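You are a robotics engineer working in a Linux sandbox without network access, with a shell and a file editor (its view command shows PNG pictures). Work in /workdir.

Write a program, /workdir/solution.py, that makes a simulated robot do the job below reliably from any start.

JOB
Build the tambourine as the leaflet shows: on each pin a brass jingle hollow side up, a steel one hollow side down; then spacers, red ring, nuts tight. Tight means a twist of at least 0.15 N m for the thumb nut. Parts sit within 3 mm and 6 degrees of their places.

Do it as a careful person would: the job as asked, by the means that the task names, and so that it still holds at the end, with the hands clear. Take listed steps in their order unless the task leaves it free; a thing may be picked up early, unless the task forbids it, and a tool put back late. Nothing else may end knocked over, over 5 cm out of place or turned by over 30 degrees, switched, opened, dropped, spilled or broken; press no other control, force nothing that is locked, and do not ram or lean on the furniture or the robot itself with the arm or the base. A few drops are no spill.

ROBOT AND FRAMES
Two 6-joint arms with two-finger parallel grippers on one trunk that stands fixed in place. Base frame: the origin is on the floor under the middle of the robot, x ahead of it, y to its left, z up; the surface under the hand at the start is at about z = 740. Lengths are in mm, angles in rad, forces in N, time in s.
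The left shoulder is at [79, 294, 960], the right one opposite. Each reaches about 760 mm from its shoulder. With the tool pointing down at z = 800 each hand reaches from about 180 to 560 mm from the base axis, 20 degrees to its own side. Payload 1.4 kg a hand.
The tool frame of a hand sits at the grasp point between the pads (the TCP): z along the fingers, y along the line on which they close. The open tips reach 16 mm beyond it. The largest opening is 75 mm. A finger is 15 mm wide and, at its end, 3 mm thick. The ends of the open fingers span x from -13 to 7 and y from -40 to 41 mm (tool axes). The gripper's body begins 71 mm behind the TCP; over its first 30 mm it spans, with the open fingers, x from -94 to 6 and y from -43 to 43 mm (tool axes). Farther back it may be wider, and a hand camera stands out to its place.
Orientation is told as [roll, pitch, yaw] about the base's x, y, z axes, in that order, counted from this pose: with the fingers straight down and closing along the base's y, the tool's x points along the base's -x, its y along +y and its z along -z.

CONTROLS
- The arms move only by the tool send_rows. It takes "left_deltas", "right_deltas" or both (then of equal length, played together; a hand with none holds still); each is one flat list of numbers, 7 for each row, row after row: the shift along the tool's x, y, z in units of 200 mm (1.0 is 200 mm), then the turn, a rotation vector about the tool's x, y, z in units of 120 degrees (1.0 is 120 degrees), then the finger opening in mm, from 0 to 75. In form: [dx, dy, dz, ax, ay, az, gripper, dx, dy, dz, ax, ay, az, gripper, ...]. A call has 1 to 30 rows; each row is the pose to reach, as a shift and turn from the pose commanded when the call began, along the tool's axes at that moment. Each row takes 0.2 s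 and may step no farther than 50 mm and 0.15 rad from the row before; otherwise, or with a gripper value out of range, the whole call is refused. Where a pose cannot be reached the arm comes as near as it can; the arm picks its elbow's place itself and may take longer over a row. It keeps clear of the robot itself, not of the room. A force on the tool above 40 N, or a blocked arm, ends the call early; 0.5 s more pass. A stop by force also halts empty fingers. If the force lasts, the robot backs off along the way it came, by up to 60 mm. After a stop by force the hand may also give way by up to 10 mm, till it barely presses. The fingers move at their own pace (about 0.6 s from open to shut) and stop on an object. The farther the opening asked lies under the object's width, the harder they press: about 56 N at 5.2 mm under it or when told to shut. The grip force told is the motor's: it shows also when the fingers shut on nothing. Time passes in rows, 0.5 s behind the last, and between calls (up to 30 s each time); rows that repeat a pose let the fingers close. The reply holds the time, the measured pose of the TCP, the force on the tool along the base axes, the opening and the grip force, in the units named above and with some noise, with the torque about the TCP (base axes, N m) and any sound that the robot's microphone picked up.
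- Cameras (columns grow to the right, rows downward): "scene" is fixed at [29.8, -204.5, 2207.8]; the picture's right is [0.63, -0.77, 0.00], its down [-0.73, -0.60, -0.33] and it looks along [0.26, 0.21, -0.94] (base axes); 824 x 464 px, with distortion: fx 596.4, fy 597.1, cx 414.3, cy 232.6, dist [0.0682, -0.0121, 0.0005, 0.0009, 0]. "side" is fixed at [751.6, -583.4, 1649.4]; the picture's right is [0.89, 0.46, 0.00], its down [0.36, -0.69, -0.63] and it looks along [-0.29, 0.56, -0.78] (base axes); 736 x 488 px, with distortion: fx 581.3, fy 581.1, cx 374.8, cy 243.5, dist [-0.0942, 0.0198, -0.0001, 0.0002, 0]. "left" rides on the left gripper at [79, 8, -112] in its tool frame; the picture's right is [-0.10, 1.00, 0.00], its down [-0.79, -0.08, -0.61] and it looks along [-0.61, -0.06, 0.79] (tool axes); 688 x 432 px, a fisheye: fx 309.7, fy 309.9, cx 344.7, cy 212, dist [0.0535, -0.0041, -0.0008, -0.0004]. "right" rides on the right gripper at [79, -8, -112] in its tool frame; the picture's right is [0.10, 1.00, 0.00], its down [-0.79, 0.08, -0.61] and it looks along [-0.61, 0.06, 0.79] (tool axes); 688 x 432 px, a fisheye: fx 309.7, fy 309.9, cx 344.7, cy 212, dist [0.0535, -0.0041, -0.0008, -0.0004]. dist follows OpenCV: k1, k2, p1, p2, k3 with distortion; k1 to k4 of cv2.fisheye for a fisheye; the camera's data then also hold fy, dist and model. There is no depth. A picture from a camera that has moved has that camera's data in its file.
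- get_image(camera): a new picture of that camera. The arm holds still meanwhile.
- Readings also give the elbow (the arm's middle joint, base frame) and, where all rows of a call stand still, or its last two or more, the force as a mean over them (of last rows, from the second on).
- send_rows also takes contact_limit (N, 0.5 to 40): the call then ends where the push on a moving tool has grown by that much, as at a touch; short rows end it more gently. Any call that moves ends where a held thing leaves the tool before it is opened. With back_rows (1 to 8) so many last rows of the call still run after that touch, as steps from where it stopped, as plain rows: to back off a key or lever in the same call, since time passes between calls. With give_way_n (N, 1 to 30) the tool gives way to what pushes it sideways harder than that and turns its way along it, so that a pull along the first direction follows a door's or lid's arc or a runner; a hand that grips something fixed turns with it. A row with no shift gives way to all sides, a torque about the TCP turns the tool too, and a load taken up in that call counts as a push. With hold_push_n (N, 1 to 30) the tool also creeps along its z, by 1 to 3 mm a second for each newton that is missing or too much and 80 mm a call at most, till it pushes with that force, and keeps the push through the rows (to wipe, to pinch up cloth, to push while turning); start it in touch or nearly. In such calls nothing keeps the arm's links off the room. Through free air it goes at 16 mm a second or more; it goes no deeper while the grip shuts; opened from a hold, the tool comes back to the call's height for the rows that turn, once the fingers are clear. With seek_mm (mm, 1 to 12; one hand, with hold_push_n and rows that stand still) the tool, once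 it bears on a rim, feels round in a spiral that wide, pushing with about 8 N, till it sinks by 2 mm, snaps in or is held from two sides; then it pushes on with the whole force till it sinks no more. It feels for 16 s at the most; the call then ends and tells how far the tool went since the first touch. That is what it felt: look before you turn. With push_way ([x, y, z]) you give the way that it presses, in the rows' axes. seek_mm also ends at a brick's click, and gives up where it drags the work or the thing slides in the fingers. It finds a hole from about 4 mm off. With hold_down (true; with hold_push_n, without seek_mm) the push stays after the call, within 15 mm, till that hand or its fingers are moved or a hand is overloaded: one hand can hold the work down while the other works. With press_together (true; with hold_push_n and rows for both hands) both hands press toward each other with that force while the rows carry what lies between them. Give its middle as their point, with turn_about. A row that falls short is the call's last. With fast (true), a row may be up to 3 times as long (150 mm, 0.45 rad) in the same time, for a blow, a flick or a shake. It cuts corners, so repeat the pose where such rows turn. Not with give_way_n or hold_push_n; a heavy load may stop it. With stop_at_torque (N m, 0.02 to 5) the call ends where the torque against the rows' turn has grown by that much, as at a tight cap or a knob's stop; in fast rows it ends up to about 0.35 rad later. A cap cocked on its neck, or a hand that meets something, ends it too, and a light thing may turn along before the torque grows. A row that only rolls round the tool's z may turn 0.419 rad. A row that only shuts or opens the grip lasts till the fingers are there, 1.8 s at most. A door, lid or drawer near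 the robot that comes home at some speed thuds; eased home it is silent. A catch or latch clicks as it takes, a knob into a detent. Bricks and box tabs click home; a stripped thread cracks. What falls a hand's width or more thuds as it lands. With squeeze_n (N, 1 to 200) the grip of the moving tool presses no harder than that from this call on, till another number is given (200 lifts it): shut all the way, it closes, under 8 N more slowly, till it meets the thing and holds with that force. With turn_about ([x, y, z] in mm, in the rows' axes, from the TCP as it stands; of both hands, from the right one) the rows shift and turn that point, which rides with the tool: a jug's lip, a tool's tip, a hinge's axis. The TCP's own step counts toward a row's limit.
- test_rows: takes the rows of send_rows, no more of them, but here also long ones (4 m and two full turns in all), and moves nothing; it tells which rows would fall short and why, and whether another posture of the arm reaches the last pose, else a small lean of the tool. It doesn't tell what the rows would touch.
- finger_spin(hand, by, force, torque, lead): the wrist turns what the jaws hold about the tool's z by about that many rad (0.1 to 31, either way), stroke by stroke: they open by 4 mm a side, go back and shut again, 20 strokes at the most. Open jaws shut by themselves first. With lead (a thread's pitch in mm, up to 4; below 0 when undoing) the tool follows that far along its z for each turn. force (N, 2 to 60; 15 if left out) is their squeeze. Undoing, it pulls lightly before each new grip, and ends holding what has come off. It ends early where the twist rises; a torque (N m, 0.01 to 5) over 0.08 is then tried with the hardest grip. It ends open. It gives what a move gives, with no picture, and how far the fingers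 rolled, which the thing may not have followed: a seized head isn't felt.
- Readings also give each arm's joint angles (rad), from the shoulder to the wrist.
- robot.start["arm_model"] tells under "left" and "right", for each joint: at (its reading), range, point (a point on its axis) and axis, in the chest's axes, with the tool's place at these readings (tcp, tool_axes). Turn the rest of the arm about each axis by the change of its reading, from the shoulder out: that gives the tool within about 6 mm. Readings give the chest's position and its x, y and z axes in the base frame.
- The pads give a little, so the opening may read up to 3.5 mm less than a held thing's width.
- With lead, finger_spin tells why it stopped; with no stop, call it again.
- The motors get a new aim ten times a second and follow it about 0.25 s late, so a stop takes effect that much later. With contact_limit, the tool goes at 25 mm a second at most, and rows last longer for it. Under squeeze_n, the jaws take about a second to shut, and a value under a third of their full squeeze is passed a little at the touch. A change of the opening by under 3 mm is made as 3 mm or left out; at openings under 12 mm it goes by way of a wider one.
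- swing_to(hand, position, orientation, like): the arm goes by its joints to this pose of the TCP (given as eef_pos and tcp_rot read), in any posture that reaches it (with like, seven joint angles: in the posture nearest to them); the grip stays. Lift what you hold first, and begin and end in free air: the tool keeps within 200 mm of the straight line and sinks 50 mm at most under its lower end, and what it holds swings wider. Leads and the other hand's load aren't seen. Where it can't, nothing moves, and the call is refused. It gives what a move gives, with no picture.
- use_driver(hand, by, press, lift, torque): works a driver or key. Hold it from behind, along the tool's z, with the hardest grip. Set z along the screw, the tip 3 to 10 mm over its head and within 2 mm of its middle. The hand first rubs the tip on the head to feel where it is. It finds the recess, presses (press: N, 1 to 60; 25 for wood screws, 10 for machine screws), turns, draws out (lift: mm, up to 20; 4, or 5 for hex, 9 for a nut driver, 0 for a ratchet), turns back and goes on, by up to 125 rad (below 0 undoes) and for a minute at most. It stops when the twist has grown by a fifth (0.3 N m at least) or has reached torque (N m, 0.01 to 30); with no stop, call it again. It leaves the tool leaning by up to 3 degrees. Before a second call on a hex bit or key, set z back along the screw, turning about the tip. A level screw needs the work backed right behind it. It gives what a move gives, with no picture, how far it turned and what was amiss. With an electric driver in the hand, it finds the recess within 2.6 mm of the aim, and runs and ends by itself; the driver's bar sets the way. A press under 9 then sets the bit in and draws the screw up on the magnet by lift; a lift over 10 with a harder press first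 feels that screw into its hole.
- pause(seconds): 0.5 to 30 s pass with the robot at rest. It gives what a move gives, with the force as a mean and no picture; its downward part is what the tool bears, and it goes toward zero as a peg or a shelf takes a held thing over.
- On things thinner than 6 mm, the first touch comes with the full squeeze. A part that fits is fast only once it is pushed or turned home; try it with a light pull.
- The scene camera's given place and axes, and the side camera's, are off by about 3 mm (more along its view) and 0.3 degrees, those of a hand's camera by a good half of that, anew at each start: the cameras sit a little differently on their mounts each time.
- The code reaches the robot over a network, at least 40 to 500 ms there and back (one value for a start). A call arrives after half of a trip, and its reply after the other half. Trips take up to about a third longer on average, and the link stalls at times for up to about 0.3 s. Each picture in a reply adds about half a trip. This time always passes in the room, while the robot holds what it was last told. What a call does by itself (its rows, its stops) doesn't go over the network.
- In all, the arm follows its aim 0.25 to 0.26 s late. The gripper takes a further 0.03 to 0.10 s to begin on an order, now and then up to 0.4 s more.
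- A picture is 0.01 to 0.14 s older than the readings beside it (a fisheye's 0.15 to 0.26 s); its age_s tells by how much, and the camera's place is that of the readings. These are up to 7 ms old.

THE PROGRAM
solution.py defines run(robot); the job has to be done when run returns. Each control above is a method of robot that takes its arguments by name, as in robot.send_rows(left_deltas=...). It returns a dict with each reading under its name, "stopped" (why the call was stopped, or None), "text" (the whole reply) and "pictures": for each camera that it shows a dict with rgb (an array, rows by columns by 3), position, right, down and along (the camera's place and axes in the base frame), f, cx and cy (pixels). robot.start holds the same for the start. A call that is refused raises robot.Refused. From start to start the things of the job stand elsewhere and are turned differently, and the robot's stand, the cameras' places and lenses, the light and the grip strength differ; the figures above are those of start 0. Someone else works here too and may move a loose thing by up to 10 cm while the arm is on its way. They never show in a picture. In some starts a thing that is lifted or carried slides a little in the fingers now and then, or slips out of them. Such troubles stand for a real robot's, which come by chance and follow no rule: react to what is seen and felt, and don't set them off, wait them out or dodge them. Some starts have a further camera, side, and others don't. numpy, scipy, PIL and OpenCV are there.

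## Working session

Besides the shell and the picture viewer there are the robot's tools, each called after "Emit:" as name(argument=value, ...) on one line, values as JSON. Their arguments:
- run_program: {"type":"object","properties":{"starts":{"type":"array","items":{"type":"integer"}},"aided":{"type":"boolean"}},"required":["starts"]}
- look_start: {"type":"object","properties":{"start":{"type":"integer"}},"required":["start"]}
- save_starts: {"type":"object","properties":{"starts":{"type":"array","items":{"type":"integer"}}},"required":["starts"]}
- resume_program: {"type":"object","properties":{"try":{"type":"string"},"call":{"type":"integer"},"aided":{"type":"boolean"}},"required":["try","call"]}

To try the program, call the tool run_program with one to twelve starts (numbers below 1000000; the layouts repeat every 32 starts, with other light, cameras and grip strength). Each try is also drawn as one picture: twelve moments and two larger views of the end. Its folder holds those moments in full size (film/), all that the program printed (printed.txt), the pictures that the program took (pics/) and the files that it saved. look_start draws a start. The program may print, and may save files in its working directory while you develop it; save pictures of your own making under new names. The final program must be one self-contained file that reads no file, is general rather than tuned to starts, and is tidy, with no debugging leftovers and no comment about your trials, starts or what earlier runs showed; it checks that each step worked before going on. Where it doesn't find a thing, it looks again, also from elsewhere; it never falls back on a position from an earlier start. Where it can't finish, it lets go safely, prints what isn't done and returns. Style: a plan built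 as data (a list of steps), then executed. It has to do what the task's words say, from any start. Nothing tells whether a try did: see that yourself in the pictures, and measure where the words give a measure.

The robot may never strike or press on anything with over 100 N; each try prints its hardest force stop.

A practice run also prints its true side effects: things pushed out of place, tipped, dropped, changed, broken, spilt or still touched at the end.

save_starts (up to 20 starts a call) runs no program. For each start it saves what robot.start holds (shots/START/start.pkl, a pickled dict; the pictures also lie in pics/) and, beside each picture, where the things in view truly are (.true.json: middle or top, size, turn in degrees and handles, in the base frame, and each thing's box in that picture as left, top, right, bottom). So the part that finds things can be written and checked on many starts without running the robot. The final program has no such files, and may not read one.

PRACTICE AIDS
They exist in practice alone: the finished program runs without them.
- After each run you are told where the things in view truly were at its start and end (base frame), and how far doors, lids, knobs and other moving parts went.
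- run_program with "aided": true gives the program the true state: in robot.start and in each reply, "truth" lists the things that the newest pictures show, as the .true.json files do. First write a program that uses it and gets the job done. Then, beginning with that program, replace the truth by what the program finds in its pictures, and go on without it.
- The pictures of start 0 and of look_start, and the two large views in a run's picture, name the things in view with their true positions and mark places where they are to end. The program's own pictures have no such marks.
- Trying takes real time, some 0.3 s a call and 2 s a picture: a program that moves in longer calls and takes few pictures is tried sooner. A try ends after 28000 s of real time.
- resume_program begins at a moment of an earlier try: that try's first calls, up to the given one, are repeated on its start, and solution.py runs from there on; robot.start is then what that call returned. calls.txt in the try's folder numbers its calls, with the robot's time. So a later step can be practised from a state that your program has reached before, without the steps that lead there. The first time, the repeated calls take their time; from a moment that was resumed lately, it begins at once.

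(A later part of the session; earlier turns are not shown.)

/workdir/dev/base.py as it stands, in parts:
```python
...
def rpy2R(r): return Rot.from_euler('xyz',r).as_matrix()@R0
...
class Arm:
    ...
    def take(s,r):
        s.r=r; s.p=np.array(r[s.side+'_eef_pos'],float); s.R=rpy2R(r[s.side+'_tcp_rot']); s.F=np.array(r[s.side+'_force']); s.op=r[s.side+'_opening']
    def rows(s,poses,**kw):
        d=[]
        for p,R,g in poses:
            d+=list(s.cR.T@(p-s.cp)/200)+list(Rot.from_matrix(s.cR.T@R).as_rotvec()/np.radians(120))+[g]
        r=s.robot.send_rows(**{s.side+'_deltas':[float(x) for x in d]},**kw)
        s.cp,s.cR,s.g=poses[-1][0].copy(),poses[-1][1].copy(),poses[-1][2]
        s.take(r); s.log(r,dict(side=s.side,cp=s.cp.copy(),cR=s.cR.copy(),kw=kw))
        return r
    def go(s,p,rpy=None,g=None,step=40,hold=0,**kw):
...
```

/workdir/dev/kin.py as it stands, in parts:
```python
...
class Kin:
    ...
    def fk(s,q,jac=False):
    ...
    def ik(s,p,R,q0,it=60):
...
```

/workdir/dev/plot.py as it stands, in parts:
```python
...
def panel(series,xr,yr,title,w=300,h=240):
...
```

View /workdir/dev/m1.png

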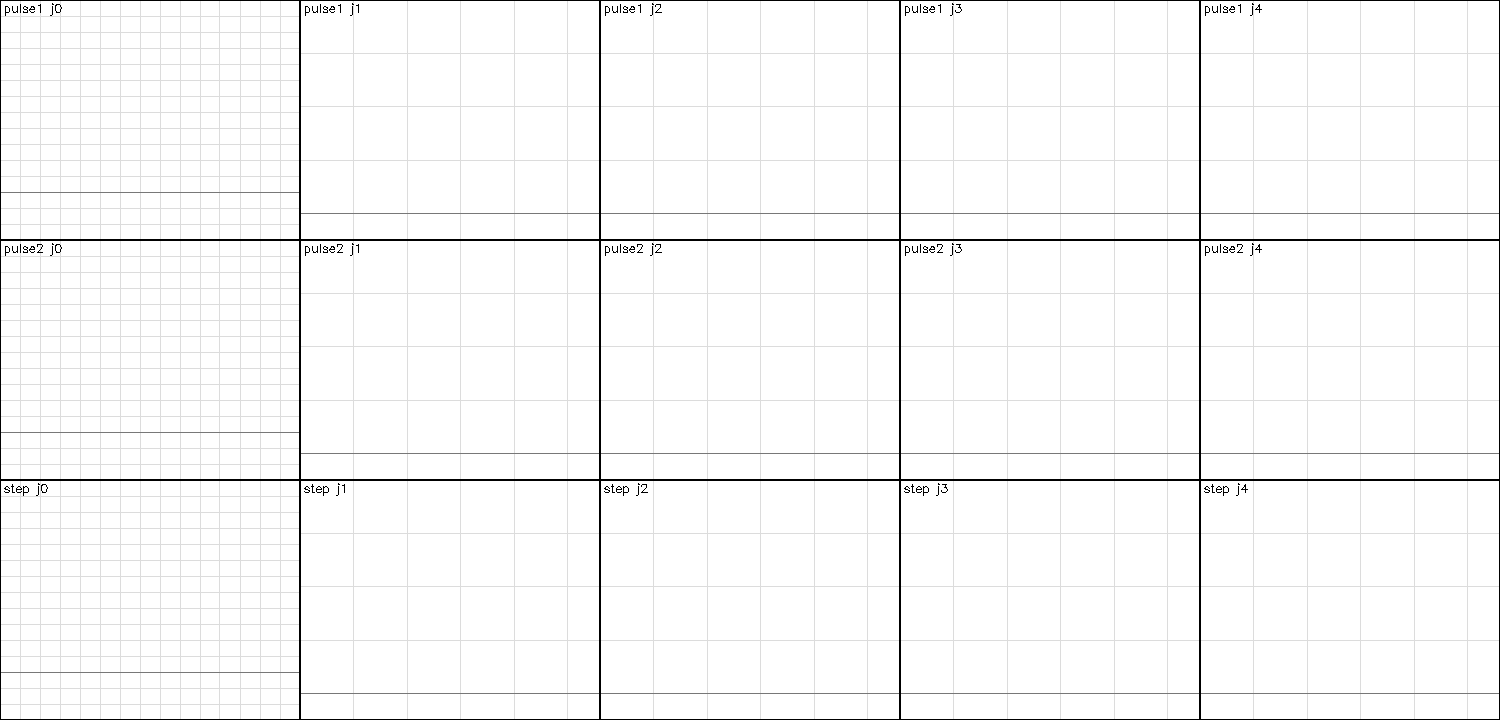

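```bash
cd /workdir; ls; ls dev runs; cat dev/base.py dev/kin.py
```

```text
dev
pics
runs
shots
solution.py
start0
dev:
D.pkl
base.py
c1.png
crop.py
e1.py
e2.py
e3.py
e4.py
e5.py
fit0.py
kin.py
m1.png
m2.png
mont.py
plot.py
t1.py
t2.py
t3.py
t4.py
vis0.py

runs:
003_start0
004_start1
004_start2
005_start0
005_start23
005_start8
006_start0
006_start8
007_start12
007_start3
import numpy as np, cv2, pickle, json
from scipy.spatial.transform import Rotation as Rot
R0=np.diag([-1.,1.,-1.])
def rpy2R(r): return Rot.from_euler('xyz',r).as_matrix()@R0
def R2rpy(R): return Rot.from_matrix(R@R0).as_euler('xyz')
class Arm:
    def __init__(s,robot,side,log):
        s.robot=robot; s.side=side; s.log=log; s.take(robot.start); s.cp=s.p.copy(); s.cR=s.R.copy(); s.g=75.
    def take(s,r):
        s.r=r; s.p=np.array(r[s.side+'_eef_pos'],float); s.R=rpy2R(r[s.side+'_tcp_rot']); s.F=np.array(r[s.side+'_force']); s.op=r[s.side+'_opening']
    def rows(s,poses,**kw):
        d=[]
        for p,R,g in poses:
            d+=list(s.cR.T@(p-s.cp)/200)+list(Rot.from_matrix(s.cR.T@R).as_rotvec()/np.radians(120))+[g]
        r=s.robot.send_rows(**{s.side+'_deltas':[float(x) for x in d]},**kw)
        s.cp,s.cR,s.g=poses[-1][0].copy(),poses[-1][1].copy(),poses[-1][2]
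        s.take(r); s.log(r,dict(side=s.side,cp=s.cp.copy(),cR=s.cR.copy(),kw=kw))
        return r
    def go(s,p,rpy=None,g=None,step=40,hold=0,**kw):
        p=np.array(p,float); R=s.cR if rpy is None else rpy2R(rpy); g=s.g if g is None else g
        rv=Rot.from_matrix(s.cR.T@R).as_rotvec()
        n=int(max(1,np.ceil(np.linalg.norm(p-s.cp)/step),np.ceil(np.linalg.norm(rv)/0.14)))
        P=[(s.cp+(p-s.cp)*k/n,s.cR@Rot.from_rotvec(rv*k/n).as_matrix(),g) for k in range(1,n+1)]+[(p,R,g)]*hold
        while P:
            r=s.rows(P[:30],**kw); P=P[30:]
        pass
        return r
class Log:
    def __init__(s): s.L=[]
    def __call__(s,r,extra=None):
        d={k:v for k,v in r.items()}; d['extra']=extra; s.L.append(d)
    def save(s): pickle.dump(s.L,open('log.pkl','wb'))
import numpy as np, pickle
from scipy.spatial.transform import Rotation as Rot
R0=np.diag([-1.,1.,-1.])
def rpy2R(r): return Rot.from_euler('xyz',r).as_matrix()@R0
def R2rpy(R): return Rot.from_matrix(R@R0).as_euler('xyz')
def rod(v):
    t=np.linalg.norm(v)
    if t<1e-12: return np.eye(3)
    k=v/t; K=np.array([[0,-k[2],k[1]],[k[2],0,-k[0]],[-k[1],k[0],0]])
    return np.eye(3)+np.sin(t)*K+(1-np.cos(t))*K@K
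J=[0,1,3,4,5,6]
class Kin:
    def __init__(s,m,chest=(0,0,960)):
        s.at=np.array(m['at'])[J]; s.rng=np.array(m['range'])[J]; s.pt=np.array(m['point'])[J]+chest; s.ax=np.array(m['axis'])[J]; s.ax/=np.linalg.norm(s.ax,axis=1)[:,None]
        s.tcp=np.array(m['tcp'])+chest; s.R=Rot.from_matrix(np.array(m['tool_axes']).T).as_matrix()
    def fk(s,q,jac=False):
        R=np.eye(3); t=np.zeros(3); A=[];P=[]
        for i in range(6):
            A.append(R@s.ax[i]); P.append(R@s.pt[i]+t)
            Ri=rod(s.ax[i]*(q[i]-s.at[i])); t=t+R@(s.pt[i]-Ri@s.pt[i]); R=R@Ri
        p=R@s.tcp+t; Rt=R@s.R
        if not jac: return p,Rt
        A=np.array(A);P=np.array(P)
        return p,Rt,np.vstack([np.cross(A,p-P).T,A.T])
    def ik(s,p,R,q0,it=60):
        q=np.array(q0,float); W=np.array([1,1,1,200,200,200.])
        for _ in range(it):
            pp,RR,Jm=s.fk(q,True)
            e=np.r_[p-pp,Rot.from_matrix(R@RR.T).as_rotvec()]*W
            if np.linalg.norm(e)<0.01: break
            Jw=Jm*W[:,None]
            d=np.linalg.solve(Jw.T@Jw+25*np.eye(6),Jw.T@e)
            d*=min(1,0.3/np.abs(d).max())
            q=np.clip(q+d,s.rng[:,0],s.rng[:,1])
        return q,np.linalg.norm(e)
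```

```bash
cd /workdir; cat dev/vis0.py dev/fit0.py dev/e5.py dev/t3.py
```

```text
import numpy as np, cv2, pickle
from scipy.spatial.transform import Rotation as Rot
from scipy.optimize import least_squares
from kin import *
class Cam:
    def __init__(s,d):
        s.rgb=d['rgb']; s.f=np.array([d['f'],d['fy']]); s.c=np.array([d['cx'],d['cy']]); s.k=np.array(d['dist']); s.fish=d['model']=='fisheye'
        s.p=np.array(d['position'],float); s.R=Rot.from_matrix(np.array([d['right'],d['down'],d['along']]).T).as_matrix()
    def pix(s,X):
        k=s.k
        if s.fish:
            r=np.hypot(X[...,0],X[...,1])+1e-9; t=np.arctan2(r,X[...,2]); t2=t*t
            m=t*(1+t2*(k[0]+t2*(k[1]+t2*(k[2]+t2*k[3]))))/r
            return X[...,:2]*m[...,None]*s.f+s.c
        x=X[...,0]/X[...,2]; y=X[...,1]/X[...,2]; r2=x*x+y*y; m=1+r2*(k[0]+r2*(k[1]+r2*k[4]))
        return np.stack([x*m+2*k[2]*x*y+k[3]*(r2+2*x*x),y*m+k[2]*(r2+2*y*y)+2*k[3]*x*y],-1)*s.f+s.c
    def proj(s,P,p=None,R=None):
        return s.pix((P-(s.p if p is None else p))@(s.R if R is None else R))
def samp(img,uv):
    uv=uv.astype(np.float32)
    return cv2.remap(img,uv[...,0],uv[...,1],cv2.INTER_LINEAR,borderMode=cv2.BORDER_CONSTANT)
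def circ(r,z,a): return np.stack([r*np.cos(a),r*np.sin(a),0*a+z],-1)
from vis0 import *
POLY=np.array([(259,175),(268,188),(269,340),(342,340),(343,310),(429,299),(413,178),(415,160),(420,160),(447,193),(517,254),(543,305),(502,368),(487,386),(445,432),(250,432),(208,385),(152,303),(163,281),(237,208)])
def grip_mask(side):
    m=np.zeros((432,688),np.uint8); P=POLY.copy()
    cv2.fillPoly(m,[P],1); P[:,0]=680-P[:,0]; 
    if side=='right': m[:]=0; cv2.fillPoly(m,[P],1); cv2.rectangle(m,(250,300),(430,432),1,-1)
    m=cv2.dilate(m,np.ones((23,23),np.uint8))
    yy,xx=np.mgrid[:432,:688]; m[np.hypot(xx-344,yy-212)>335]=1
    m[:3]=1;m[-3:]=1;m[:,:3]=1;m[:,-3:]=1
    return (1-m).astype(np.float32)
G=dict(ro=98.,ri=76.,rp=87.,bev=0.5,bias=0.)
def prep(c,side):
    I=c.rgb.astype(np.float32); c.I=I; c.ok=grip_mask(side)
    B=cv2.GaussianBlur(I,(0,0),1.0); c.gn=(B[...,1]-np.maximum(B[...,0],B[...,2]))/(B.sum(2)/3+8)
    c.lum=I@np.array([.2,.6,.2],np.float32); c.B=B
def edges(c,P,T,sgn,R,t,L):
    W=P@R.T+t; u=c.proj(W); d=c.proj(W+0.5*T@R.T)-u; d/=np.linalg.norm(d,axis=1)[:,None]
    n=np.stack([d[:,1],-d[:,0]],1); out=c.proj(W+0.5*sgn@R.T)-u; n*=np.sign((n*out).sum(1))[:,None]
    s=np.arange(-L-4,L+4.01,0.5); uv=u[:,None]+n[:,None]*s[None,:,None]
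    F=sum(samp(c.lum,uv+d[:,None]*k) for k in (-1,0,1))/3; g=samp(c.gn,uv); ok=samp(c.ok,uv)
    x=np.arange(-6,7)*.5; ker=(x*np.exp(-x*x/2)).astype(np.float32); ker/=ker[ker>0].sum()
    E=cv2.filter2D(F,-1,ker[None]); gi=np.roll(g,6,1); go=np.roll(g,-6,1); Fi=np.roll(F,6,1); Fo=np.roll(F,-6,1)
    V=(go>0.1)&(gi<0.6*go)&(Fi<0.75*Fo)&(np.roll(ok,6,1)>.99)&(np.roll(ok,-6,1)>.99)
    S=(E*V); S[:,:8]=0; S[:,-8:]=0
    k=S.argmax(1); i=np.arange(len(k)); k=np.clip(k,1,len(s)-2); a,b,e=E[i,k-1],E[i,k],E[i,k+1]
    good=(S[i,k]>6)&(b>=a)&(b>=e); off=s[k]+0.25*(a-e)/np.minimum(a-2*b+e,-1e-6)
    return u+n*off[:,None],n,good
def ring_samples(c,R,t,g,all_=False,N=180,fix=None):
    a=np.arange(N)*2*np.pi/N; e=circ(1,0,a); T=np.stack([-e[:,1],e[:,0],0*a],1); cam=(c.p-t)@R
    Ps=[];top=[]
    for r,sg in ((g['ro'],1),(g['ri'],-1)):
        P=e*r+[0,0,10]; v=cam-P; h=-(v*e).sum(1)*sg; ang=np.arctan2(h,v[:,2])
        tp=ang>0; P=P-g['bev']*((sg*e)*(1-np.cos(ang))[:,None]+np.array([0,0,1])*(1-np.sin(ang))[:,None])*tp[:,None]
        P[~tp,2]=0; Ps.append(P); top.append(ang>0.03)
    return np.vstack(Ps),np.vstack([T,T]),np.vstack([e,-e]),np.r_[top[0],top[1]]
def pose(x,R,t): return rod(x[:3]/100)@R,t+x[3:6]
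def pins(c,R,t,g,L):
    out=[]
    for k in range(9):
        a=k*2*np.pi/9; stud=k%3==0; r=3 if stud else 1.5; z=np.linspace(37,45,9) if stud else np.linspace(13,30,18)
        P=circ(g['rp'],0,np.array([a]))+z[:,None]*[0,0,1]; W=P@R.T+t; u=c.proj(W)
        side=np.cross(R[:,2],W-c.p); side/=np.linalg.norm(side,axis=1)[:,None]
        if np.linalg.norm(u[0]-u[-1])<0.5*(z[-1]-z[0])*0.6: continue
        s=np.arange(-L-5,L+5.01,0.125); uv=c.proj(W[:,None]+side[:,None]*s[None,:,None]); ok=samp(c.ok,uv).min(1)>.99
        if ok.sum()<7: continue
        F=samp(c.I,uv[ok]); x=np.arange(-8,9)*.125; ker=(x*np.exp(-x*x/2/.3**2)).astype(np.float32)
        E=np.sqrt(np.linalg.norm(cv2.filter2D(F,-1,ker[None]),axis=2)).mean(0); m=int(round(r/.125))
        S=np.roll(E,m)+np.roll(E,-m)-0.7*(np.roll(E,m+8)+np.roll(E,-m-8)); S[np.abs(s)>L]=-9; j=S.argmax(); mid=len(z)//2
        um=c.proj(W[mid]+side[mid]*s[j]); n=c.proj(W[mid]+side[mid]*(s[j]+1))-um; d=u[-1]-u[0]; d/=np.linalg.norm(d); n=np.array([d[1],-d[0]])
        out.append((k,P[mid],um,n,S[j]))
    return out
def fit_ring(c,R,t,g=G):
    for it,L in enumerate((22,14,8,4,2,2,2)):
        P,T,O,top=ring_samples(c,R,t,g); u,n,good=edges(c,P,T,O,R,t,L)
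        w=good*(1 if it<3 else top); idx=np.nonzero(w)[0]
        if len(idx)<40: return None
        pn=pins(c,R,t,g,4 if it==4 else 1.5) if it>=4 else []
        PP=np.vstack([P[idx]]+[p[1] for p in pn]); uu=np.vstack([u[idx]]+[p[2] for p in pn]); nn=np.vstack([n[idx]]+[p[3] for p in pn]); b=np.r_[np.ones(len(idx)),np.zeros(len(pn))]
        def res(x):
            R2,t2=pose(x,R,t); return np.r_[((c.proj(PP@R2.T+t2)-uu)*nn).sum(1)+g['bias']*b,x*np.array([1,1,1,.3,.3,.3])*(1 if it<2 else .02)]
        sol=least_squares(res,np.zeros(6),loss='cauchy',f_scale=max(.3,L/5)); R,t=pose(sol.x,R,t)
    r=res(sol.x)
    return dict(R=R,t=t,idx=idx,u=u[idx],n=n[idx],pn=pn,res=r[:len(idx)],pres=r[len(idx):-6])
def run(robot):
    A=Arm(robot,'right',lambda *a:None); K=Kin(robot.start['arm_model']['right']); rng=np.random.default_rng(0); out=[]
    B=Arm(robot,'left',lambda *a:None); B.go([250,450,950],[0,0,0])
    p=np.array([400,50,850.]); rp=[0,-0.5,0.8]
    r=robot.swing_to(hand='right',position=list(p),orientation=rp); A.take(r); A.cp=p.copy(); A.cR=rpy2R(rp)
    q0,e=K.ik(p,rpy2R(rp),np.array(r['right_joint angles'])[J])
    def goq(qs):
        A.rows([(*K.fk(q),75.) for q in qs]); return K.ik(A.p,A.R,q0)[0]
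    q=goq([q0]); amp=np.array([14,55,55,55,45,45])/1000
    for mode in ('pulse1','pulse2','step'):
        for k in range(60):
            q=goq([q]); s=np.where(abs(q0-q)>0.03,np.sign(q0-q),rng.choice([-1,1],6)); a=amp*rng.uniform(0.3,1,6)*s*(1 if mode=='pulse1' else .85)
            q2=goq({'pulse1':[q+a,q,q],'pulse2':[q+a,q+a,q,q],'step':[q+a]*3}[mode]); out.append((mode,q,a,q2)); q=q2
    pickle.dump(out,open('out.pkl','wb'))
import sys; sys.path.insert(0,'dev')
from fit0 import *
np.set_printoptions(precision=2,suppress=True,linewidth=200)
D=pickle.load(open('dev/D.pkl','rb'))
def mount(side):
    y=1 if side=='left' else -1
    al=np.array([-0.6095,-0.0592*y,0.7906]); ri=np.array([-0.0975*y,0.9952,0]); ri-=al*(ri@al); ri/=np.linalg.norm(ri); al/=np.linalg.norm(al)
    return np.array([79.3,8.*y,-112]),np.array([ri,np.cross(al,ri),al]).T
def frames(K,q):
    R=np.eye(3); t=np.zeros(3); A=[];P=[]
    for i in range(6):
        A.append(R@K.ax[i]); P.append(R@K.pt[i]+t)
        Ri=rod(K.ax[i]*(q[i]-K.at[i])); t=t+R@(K.pt[i]-Ri@K.pt[i]); R=R@Ri
    return np.array(A),np.array(P),R@K.tcp+t,R@K.R
def grav(K,q):
    A,P,p,R=frames(K,q)
    C=[((P[1]+P[2])/2,1.4,1),((P[2]+P[3])/2,1.0,2),((P[3]+P[4])/2,.47,3),((P[4]+P[5])/2,.4,4),(p+R@[-40,0,-100],.7,5)]
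    return np.array([sum(m*A[j]@np.cross(c-P[j],[0,0,-9.81e-3]) for c,m,l in C if l>=j) for j in range(6)])
for s in (0,8,23):
  _,am=pickle.load(open(f'runs/005_start{s}/truth.pkl','rb'))
  for side in ('left','right'):
    K=Kin(am[side]); mp,mR=mount(side); DD=[f for f in D if f['s']==s and f['side']==side and len(f['pn'])>=4]
    for f in DD:
        c=f['c']; R=c.R@mR.T; p=c.p-R@mp; f['q'],e=K.ik(p,R,np.array(f['rd'][side+'_joint angles'])[J]); f['g']=grav(K,f['q'])
        f['qc'],_=K.ik(f['rd']['extra']['cp'],f['rd']['extra']['cR'],f['q']); f['sg']=np.tanh((f['qc']-f['q']-[0,-.002,0,0,0,0])/.003)
        def resid(x,f=f):
            c=f['c']; R,t=pose(x,f['R'],f['t']); P,T,O,top=ring_samples(c,f['R'],f['t'],G)
            return np.r_[((c.proj(P[f['idx']]@R.T+t)-f['u'])*f['n']).sum(1),[((c.proj(p[1]@R.T+t)-p[2])@p[3]) for p in f['pn']]]
        r=resid(np.zeros(6)); w=1/np.sqrt(1+(r/.3)**2); Jm=np.array([(resid(1e-3*e)-r)/1e-3 for e in np.eye(6)]).T*w[:,None]
        f['H']=Jm.T@Jm/(.4**2)
    def err(v,f,mode):
        q=f['q']+v[:6]/1000+(v[15:21]*f['g']/1000 if mode>0 else 0)+(v[21:27]*f['sg']/1000 if mode>1 else 0)+(v[27:33]*np.tanh(f['g']/.05)/1000 if mode>2 else 0)
        p,R=K.fk(q); cp=p+R@(mp+v[6:9]); cR=R@rod(v[9:12]/1000)@mR; c=f['c']
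        Rw=rod(np.array([0,0,v[14]/1000]))@f['R0']; tw=f['t0']+[v[12],v[13],0]
        Rp=c.R@cR.T@Rw; tp=c.p+c.R@cR.T@(tw-cp)
        return np.r_[Rot.from_matrix(Rp@f['R'].T).as_rotvec()*100,tp-f['t']]
    pri=np.r_[[30]*6,[2]*3,[3]*3,.3,.3,6,[10]*6,[10]*6,[10]*6]
    for mode in (0,1,2):
        def fun(v):
            out=[v/pri]
            for f in DD:
                Cv=np.linalg.inv(f['H'])+np.diag([.1,.1,.1,.3,.3,.3])**2; out.append(np.linalg.cholesky(np.linalg.inv(Cv)).T@err(v,f,mode))
            return np.concatenate(out)
        sol=least_squares(fun,np.zeros(33),loss='soft_l1',f_scale=2); v=sol.x; E=np.array([err(v,f,mode) for f in DD])
        print(s,side,len(DD),mode,'rms rot(deg)',np.sqrt((E[:,:3]**2).mean(0))*.573,'t',np.sqrt((E[:,3:]**2).mean(0)),'cost',round(sol.cost))
        if mode==2: print('   off',v[:6],'mnt',v[6:12],'flex',v[15:21],'bl',v[21:27])
print(DD[0]['g'],DD[5]['g'],np.sqrt(np.diag(np.linalg.inv(DD[0]['H']))))
```

View /workdir/start0/pics/000_scene.png

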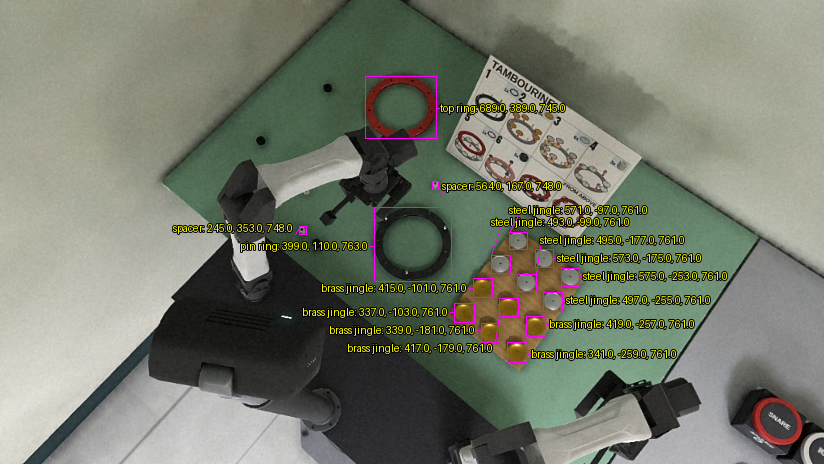

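```bash
cd /workdir; ls runs/003_start0/pics | head -50; cat dev/mont.py dev/crop.py dev/plot.py dev/e1.py
```

```text
000_left.json
000_left.png
000_right.json
000_right.png
000_scene.json
000_scene.png
000_side.json
000_side.png
002_left.json
002_left.png
004_left.json
004_left.png
006_left.json
006_left.png
009_left.json
009_left.png
011_left.json
011_left.png
013_left.json
013_left.png
017_left.json
017_left.png
019_left.json
019_left.png
023_left.json
023_left.png
025_left.json
025_left.png
029_right.json
029_right.png
031_right.json
031_right.png
034_right.json
034_right.png
037_right.json
037_right.png
040_scene.json
040_scene.png
import sys, cv2, numpy as np
def mont(files, cols, out, scale=1.0):
    ims=[cv2.imread(f) for f in files]
    ims=[i for i in ims if i is not None]
    h=max(i.shape[0] for i in ims); w=max(i.shape[1] for i in ims)
    rows=(len(ims)+cols-1)//cols
    M=np.zeros((rows*h,cols*w,3),np.uint8)
    for k,i in enumerate(ims):
        M[(k//cols)*h:(k//cols)*h+i.shape[0],(k%cols)*w:(k%cols)*w+i.shape[1]]=i
    if scale!=1: M=cv2.resize(M,None,fx=scale,fy=scale,interpolation=cv2.INTER_AREA if scale<1 else cv2.INTER_CUBIC)
    cv2.imwrite(out,M)
if __name__=='__main__':
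    mont(sys.argv[4:],int(sys.argv[2]),sys.argv[1],float(sys.argv[3]))
import sys, cv2, numpy as np
# usage: crop.py out scale cols size file:cx:cy ...
out,sc,cols,sz=sys.argv[1],float(sys.argv[2]),int(sys.argv[3]),int(sys.argv[4])
T=[]
for a in sys.argv[5:]:
    f,x,y=a.split(':'); i=cv2.imread(f); c=cv2.getRectSubPix(i,(sz,sz),(float(x),float(y)))
    c=cv2.resize(c,None,fx=sc,fy=sc,interpolation=cv2.INTER_CUBIC)
    c=(255*(c/255.)**0.7).astype(np.uint8); T.append(c)
while len(T)%cols: T.append(T[0]*0)
cv2.imwrite(out,np.vstack([np.hstack(T[i:i+cols]) for i in range(0,len(T),cols)]))
import numpy as np, cv2
def panel(series,xr,yr,title,w=300,h=240):
    im=np.full((h,w,3),255,np.uint8); f=lambda x,y:(int((x-xr[0])/(xr[1]-xr[0])*w),int(h-(y-yr[0])/(yr[1]-yr[0])*h))
    st=lambda r:10**np.floor(np.log10((r[1]-r[0])/2.5))
    for x in np.arange(np.ceil(xr[0]/st(xr))*st(xr),xr[1],st(xr)): cv2.line(im,f(x,yr[0]),f(x,yr[1]),(120,)*3 if abs(x)<1e-9 else (220,)*3)
    for y in np.arange(np.ceil(yr[0]/st(yr))*st(yr),yr[1],st(yr)): cv2.line(im,f(xr[0],y),f(xr[1],y),(120,)*3 if abs(y)<1e-9 else (220,)*3)
    for (X,Y),c in zip(series,[(0,0,255),(255,0,0),(0,160,0),(0,160,255),(200,0,200),(0,0,0)]*5):
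        for x,y in zip(X,Y): cv2.circle(im,f(x,y),2,c,-1)
    cv2.putText(im,title,(3,12),0,.4,(0,0,0)); cv2.rectangle(im,(0,0),(w-1,h-1),(0,0,0)); return im
def run(robot):
    log=Log(); L=Arm(robot,'left',log); Rr=Arm(robot,'right',log)
    def pic(c):
        r=robot.get_image(camera=c); log(r,dict(pic=c)); return r
    r=L.go([400,110,900],[0,0,0],hold=2); print(r['text']); print(r.keys())
    r=pic('left'); print(r['text'])
    L.go([400,110,830],hold=2); pic('left')
    L.go([350,110,815],hold=2); pic('left')
    L.go([350,110,815],g=0,hold=4); pic('left')
    L.go([350,110,815],g=45,hold=4); pic('left')
    L.go([330,110,810],[0,-0.5,0],g=75,hold=2); pic('left')
    L.go([330,110,850],[0,0,0],g=75,hold=2)
    L.go([245,353,850],hold=2); pic('left')
    L.go([245,353,780],hold=2); pic('left')
    L.go([245,353,850],hold=2)
    L.go([600,389,850],hold=2); pic('left')
    L.go([600,389,790],hold=2); pic('left')
    L.go([400,400,950],hold=2)
    Rr.go([400,-180,900],[0,0,0],hold=2); pic('right')
    Rr.go([340,-180,800],hold=2); pic('right')
    Rr.go([495,-180,800],hold=2); pic('right')
    Rr.go([400,-180,830],hold=2)
    Rr.go([300,-180,800],[0,-0.6,0],hold=2); pic('right')
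    Rr.go([300,-300,950],[0,0,0],hold=2); pic('scene')
    log.save()
```

```bash
cd /workdir; P=runs/003_start0/pics; python dev/mont.py dev/m1.png 2 1 $P/006_left.png $P/011_left.png $P/025_left.png $P/031_right.png $P/034_right.png $P/019_left.png
```

```text
(no output)
```

View /workdir/dev/m1.png

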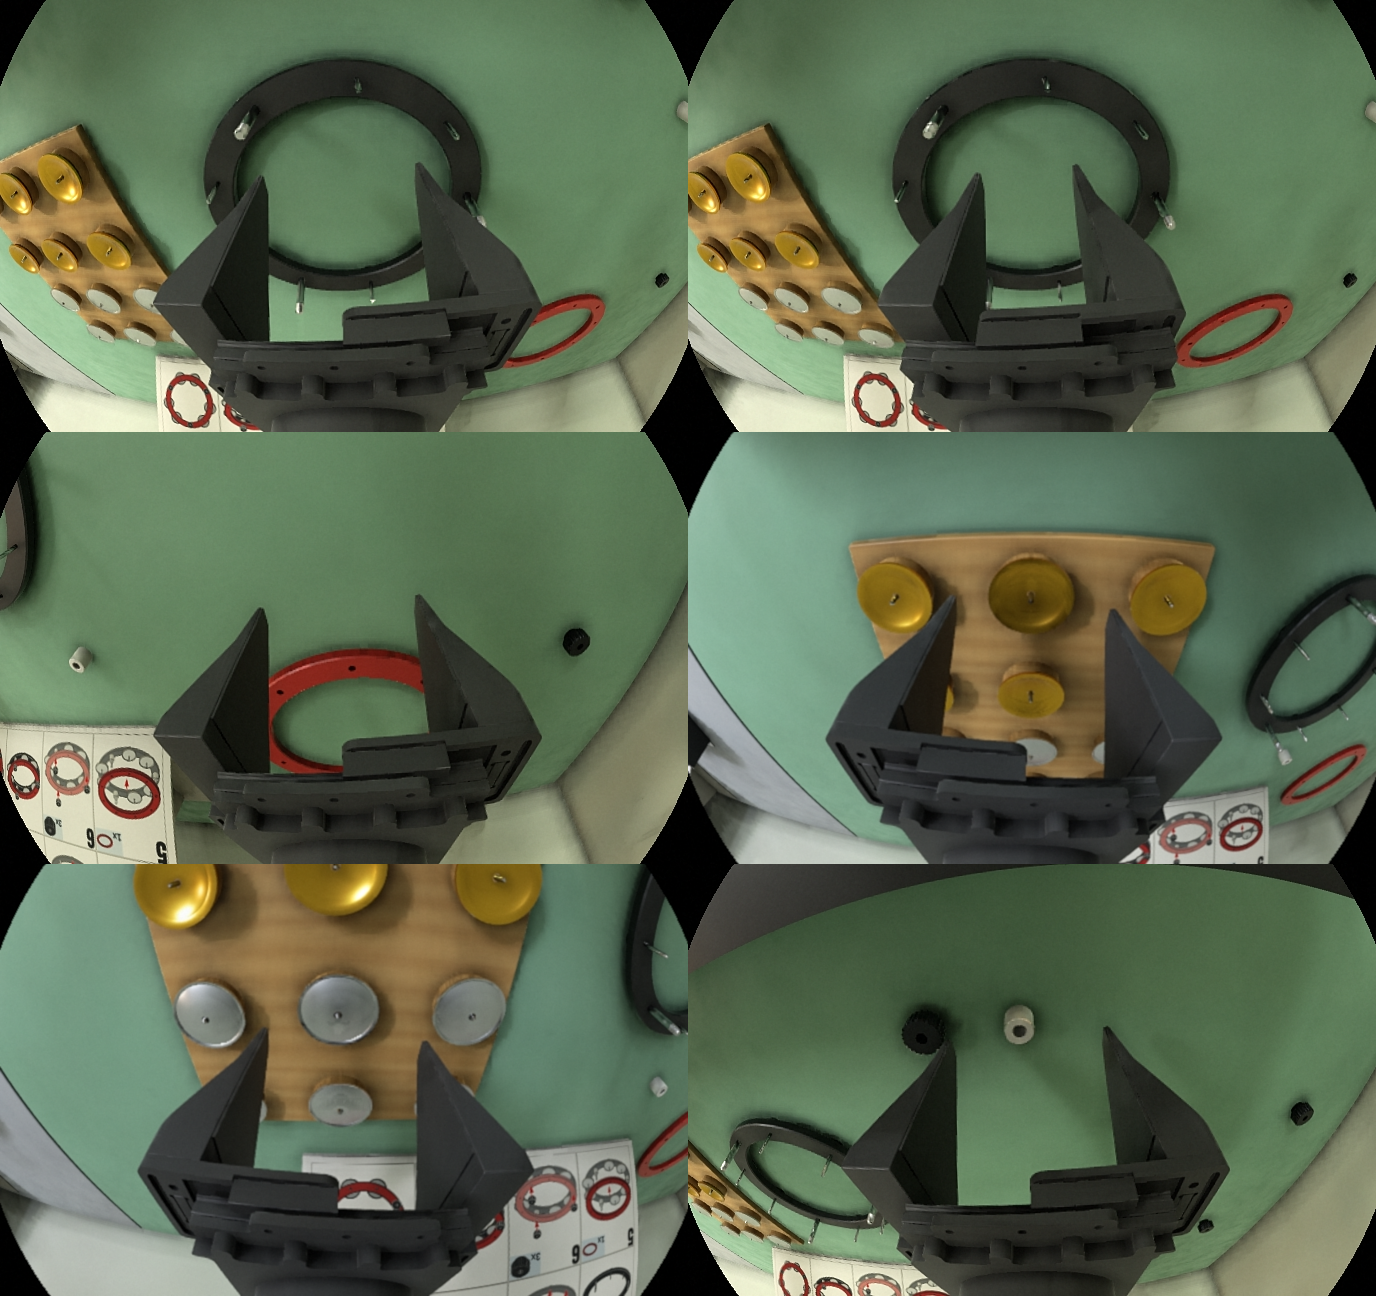

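```bash
cd /workdir; cat > dev/e5.py <<'EOF'
def run(robot):
    A=Arm(robot,'right',lambda *a:None); K=Kin(robot.start['arm_model']['right']); rng=np.random.default_rng(0); out=[]
    B=Arm(robot,'left',lambda *a:None); B.go([250,450,950],[0,0,0])
    p=np.array([400,0,850.]); rp=[0,-0.4,0.7]
    r=robot.swing_to(hand='right',position=list(p),orientation=rp); A.take(r); A.cp=p.copy(); A.cR=rpy2R(rp)
    q0,e=K.ik(p,rpy2R(rp),np.array(r['right_joint angles'])[J])
    def goq(qs):
        A.rows([(*K.fk(q),75.) for q in qs]); return K.ik(A.p,A.R,q0)[0]
    q=goq([q0]); amp=np.array([16,55,55,55,45,45])/1000
    for mode in ('pulse1','pulse2','step','ramp'):
        for k in range(80):
            q=goq([q]); s=np.where(abs(q0-q)>0.03,np.sign(q0-q),rng.choice([-1,1],6)); a=amp*rng.uniform(0.3,1,6)*s*(1 if mode=='pulse1' else .85)
            a*=[[1,1,0,1,0,0],[0,0,1,0,1,1]][k%2]
            try: q2=goq({'pulse1':[q+a,q],'pulse2':[q+a,q+a,q],'step':[q+a]*2,'ramp':[q+a*t/8 for t in range(1,9)]}[mode])
            except robot.Refused: continue
            out.append((mode,q,a,q2)); q=q2
    pickle.dump(out,open('out.pkl','wb'))
EOF
cat dev/base.py dev/kin.py dev/e5.py > solution.py
```

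```text
(no output)
```

Emit:
run_program(starts=[3,12], aided=true)

```text
start 3: the program ran to its end; ended at 879 s after 643 calls; force stops 0; side effects: none; picture: runs/008_start3/film.png
truly, at the start (base frame, mm): pin ring middle [638.0, 25.0, 763.0], turned -167.0 degrees; top ring middle [557.0, 334.0, 745.0], turned -94.0 degrees; brass jingle middle [397.0, -148.0, 761.0], turned -92.0 degrees; steel jingle middle [553.0, -153.0, 761.0], turned -92.0 degrees; brass jingle middle [394.0, -226.0, 761.0], turned -92.0 degrees; steel jingle middle [550.0, -231.0, 761.0], turned -92.0 degrees; brass jingle middle [392.0, -304.0, 761.0], turned -92.0 degrees; steel jingle middle [548.0, -309.0, 761.0], turned -92.0 degrees; brass jingle middle [475.0, -151.0, 761.0], turned -92.0 degrees; steel jingle middle [631.0, -155.0, 761.0], turned -92.0 degrees; brass jingle middle [472.0, -229.0, 761.0], turned -92.0 degrees; steel jingle middle [628.0, -233.0, 761.0], turned -92.0 degrees; brass jingle middle [470.0, -307.0, 761.0], turned -92.0 degrees; steel jingle middle [626.0, -311.0, 761.0], turned -92.0 degrees; spacer middle [480.0, 162.0, 748.0], turned -149.0 degrees; spacer middle [483.0, -57.0, 748.0], turned -69.0 degrees
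truly, at the end (base frame, mm): pin ring middle [638.0, 25.0, 763.0], turned -167.0 degrees; top ring middle [557.0, 334.0, 745.0], turned -94.0 degrees; brass jingle middle [397.0, -148.0, 761.0], turned -92.0 degrees; steel jingle middle [553.0, -153.0, 761.0], turned -92.0 degrees; brass jingle middle [394.0, -226.0, 761.0], turned -92.0 degrees; steel jingle middle [550.0, -231.0, 761.0], turned -92.0 degrees; brass jingle middle [392.0, -304.0, 761.0], turned -92.0 degrees; steel jingle middle [548.0, -309.0, 761.0], turned -92.0 degrees; brass jingle middle [475.0, -151.0, 761.0], turned -92.0 degrees; steel jingle middle [631.0, -155.0, 761.0], turned -92.0 degrees; brass jingle middle [472.0, -229.0, 761.0], turned -92.0 degrees; steel jingle middle [628.0, -233.0, 761.0], turned -92.0 degrees; brass jingle middle [470.0, -307.0, 761.0], turned -92.0 degrees; steel jingle middle [626.0, -311.0, 761.0], turned -92.0 degrees; spacer middle [480.0, 162.0, 748.0], turned -149.0 degrees; spacer middle [483.0, -57.0, 748.0], turned -69.0 degrees

start 12: the program ran to its end; ended at 690 s after 643 calls; force stops 0; side effects: none; picture: runs/008_start12/film.png
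truly, at the start (base frame, mm): pin ring middle [474.0, -20.0, 763.0], turned 173.0 degrees; top ring middle [638.0, 369.0, 745.0], turned 7.0 degrees; brass jingle middle [377.0, -262.0, 761.0], turned -75.0 degrees; steel jingle middle [527.0, -221.0, 761.0], turned -75.0 degrees; brass jingle middle [397.0, -337.0, 761.0], turned -75.0 degrees; steel jingle middle [548.0, -296.0, 761.0], turned -75.0 degrees; brass jingle middle [418.0, -413.0, 761.0], turned -75.0 degrees; steel jingle middle [568.0, -372.0, 761.0], turned -75.0 degrees; brass jingle middle [452.0, -242.0, 761.0], turned -75.0 degrees; steel jingle middle [603.0, -201.0, 761.0], turned -75.0 degrees; brass jingle middle [473.0, -317.0, 761.0], turned -75.0 degrees; steel jingle middle [623.0, -276.0, 761.0], turned -75.0 degrees; brass jingle middle [493.0, -392.0, 761.0], turned -75.0 degrees; steel jingle middle [644.0, -351.0, 761.0], turned -75.0 degrees; spacer middle [402.0, 144.0, 748.0], turned 122.0 degrees; spacer middle [610.0, -68.0, 748.0], turned 36.0 degrees
truly, at the end (base frame, mm): pin ring middle [474.0, -20.0, 763.0], turned 173.0 degrees; top ring middle [638.0, 369.0, 745.0], turned 7.0 degrees; brass jingle middle [377.0, -262.0, 761.0], turned -75.0 degrees; steel jingle middle [527.0, -221.0, 761.0], turned -75.0 degrees; brass jingle middle [397.0, -337.0, 761.0], turned -75.0 degrees; steel jingle middle [548.0, -296.0, 761.0], turned -75.0 degrees; brass jingle middle [418.0, -413.0, 761.0], turned -75.0 degrees; steel jingle middle [568.0, -372.0, 761.0], turned -75.0 degrees; brass jingle middle [452.0, -242.0, 761.0], turned -75.0 degrees; steel jingle middle [603.0, -201.0, 761.0], turned -75.0 degrees; brass jingle middle [473.0, -317.0, 761.0], turned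 -75.0 degrees; steel jingle middle [623.0, -276.0, 761.0], turned -75.0 degrees; brass jingle middle [493.0, -392.0, 761.0], turned -75.0 degrees; steel jingle middle [644.0, -351.0, 761.0], turned -75.0 degrees; spacer middle [402.0, 144.0, 748.0], turned 122.0 degrees; spacer middle [610.0, -68.0, 748.0], turned 36.0 degrees
```

```bash
cd /workdir; cat > dev/t5.py <<'EOF'
import sys; sys.path.insert(0,'dev')
import pickle,numpy as np,cv2
from plot import panel
rows=[]
for s in (3,12):
    o=pickle.load(open(f'runs/008_start{s}/out.pkl','rb'))
    for modes in (('pulse1','pulse2'),('step','ramp')):
        ps=[]
        for j in range(6):
            S=[]
            for m in modes:
                a=np.array([x[2][j] for x in o if x[0]==m])*1000; d=np.array([(x[3]-x[1])[j] for x in o if x[0]==m])*1000
                S.append((a,d))
            ps.append(panel(S,(-60,60) if j else (-18,18),(-45,45) if j else (-18,18),f's{s} j{j} {modes}',w=260,h=240))
        rows.append(np.hstack(ps))
cv2.imwrite('dev/m1.png',np.vstack(rows))
EOF
python dev/t5.py
```

```text
(no output)
```

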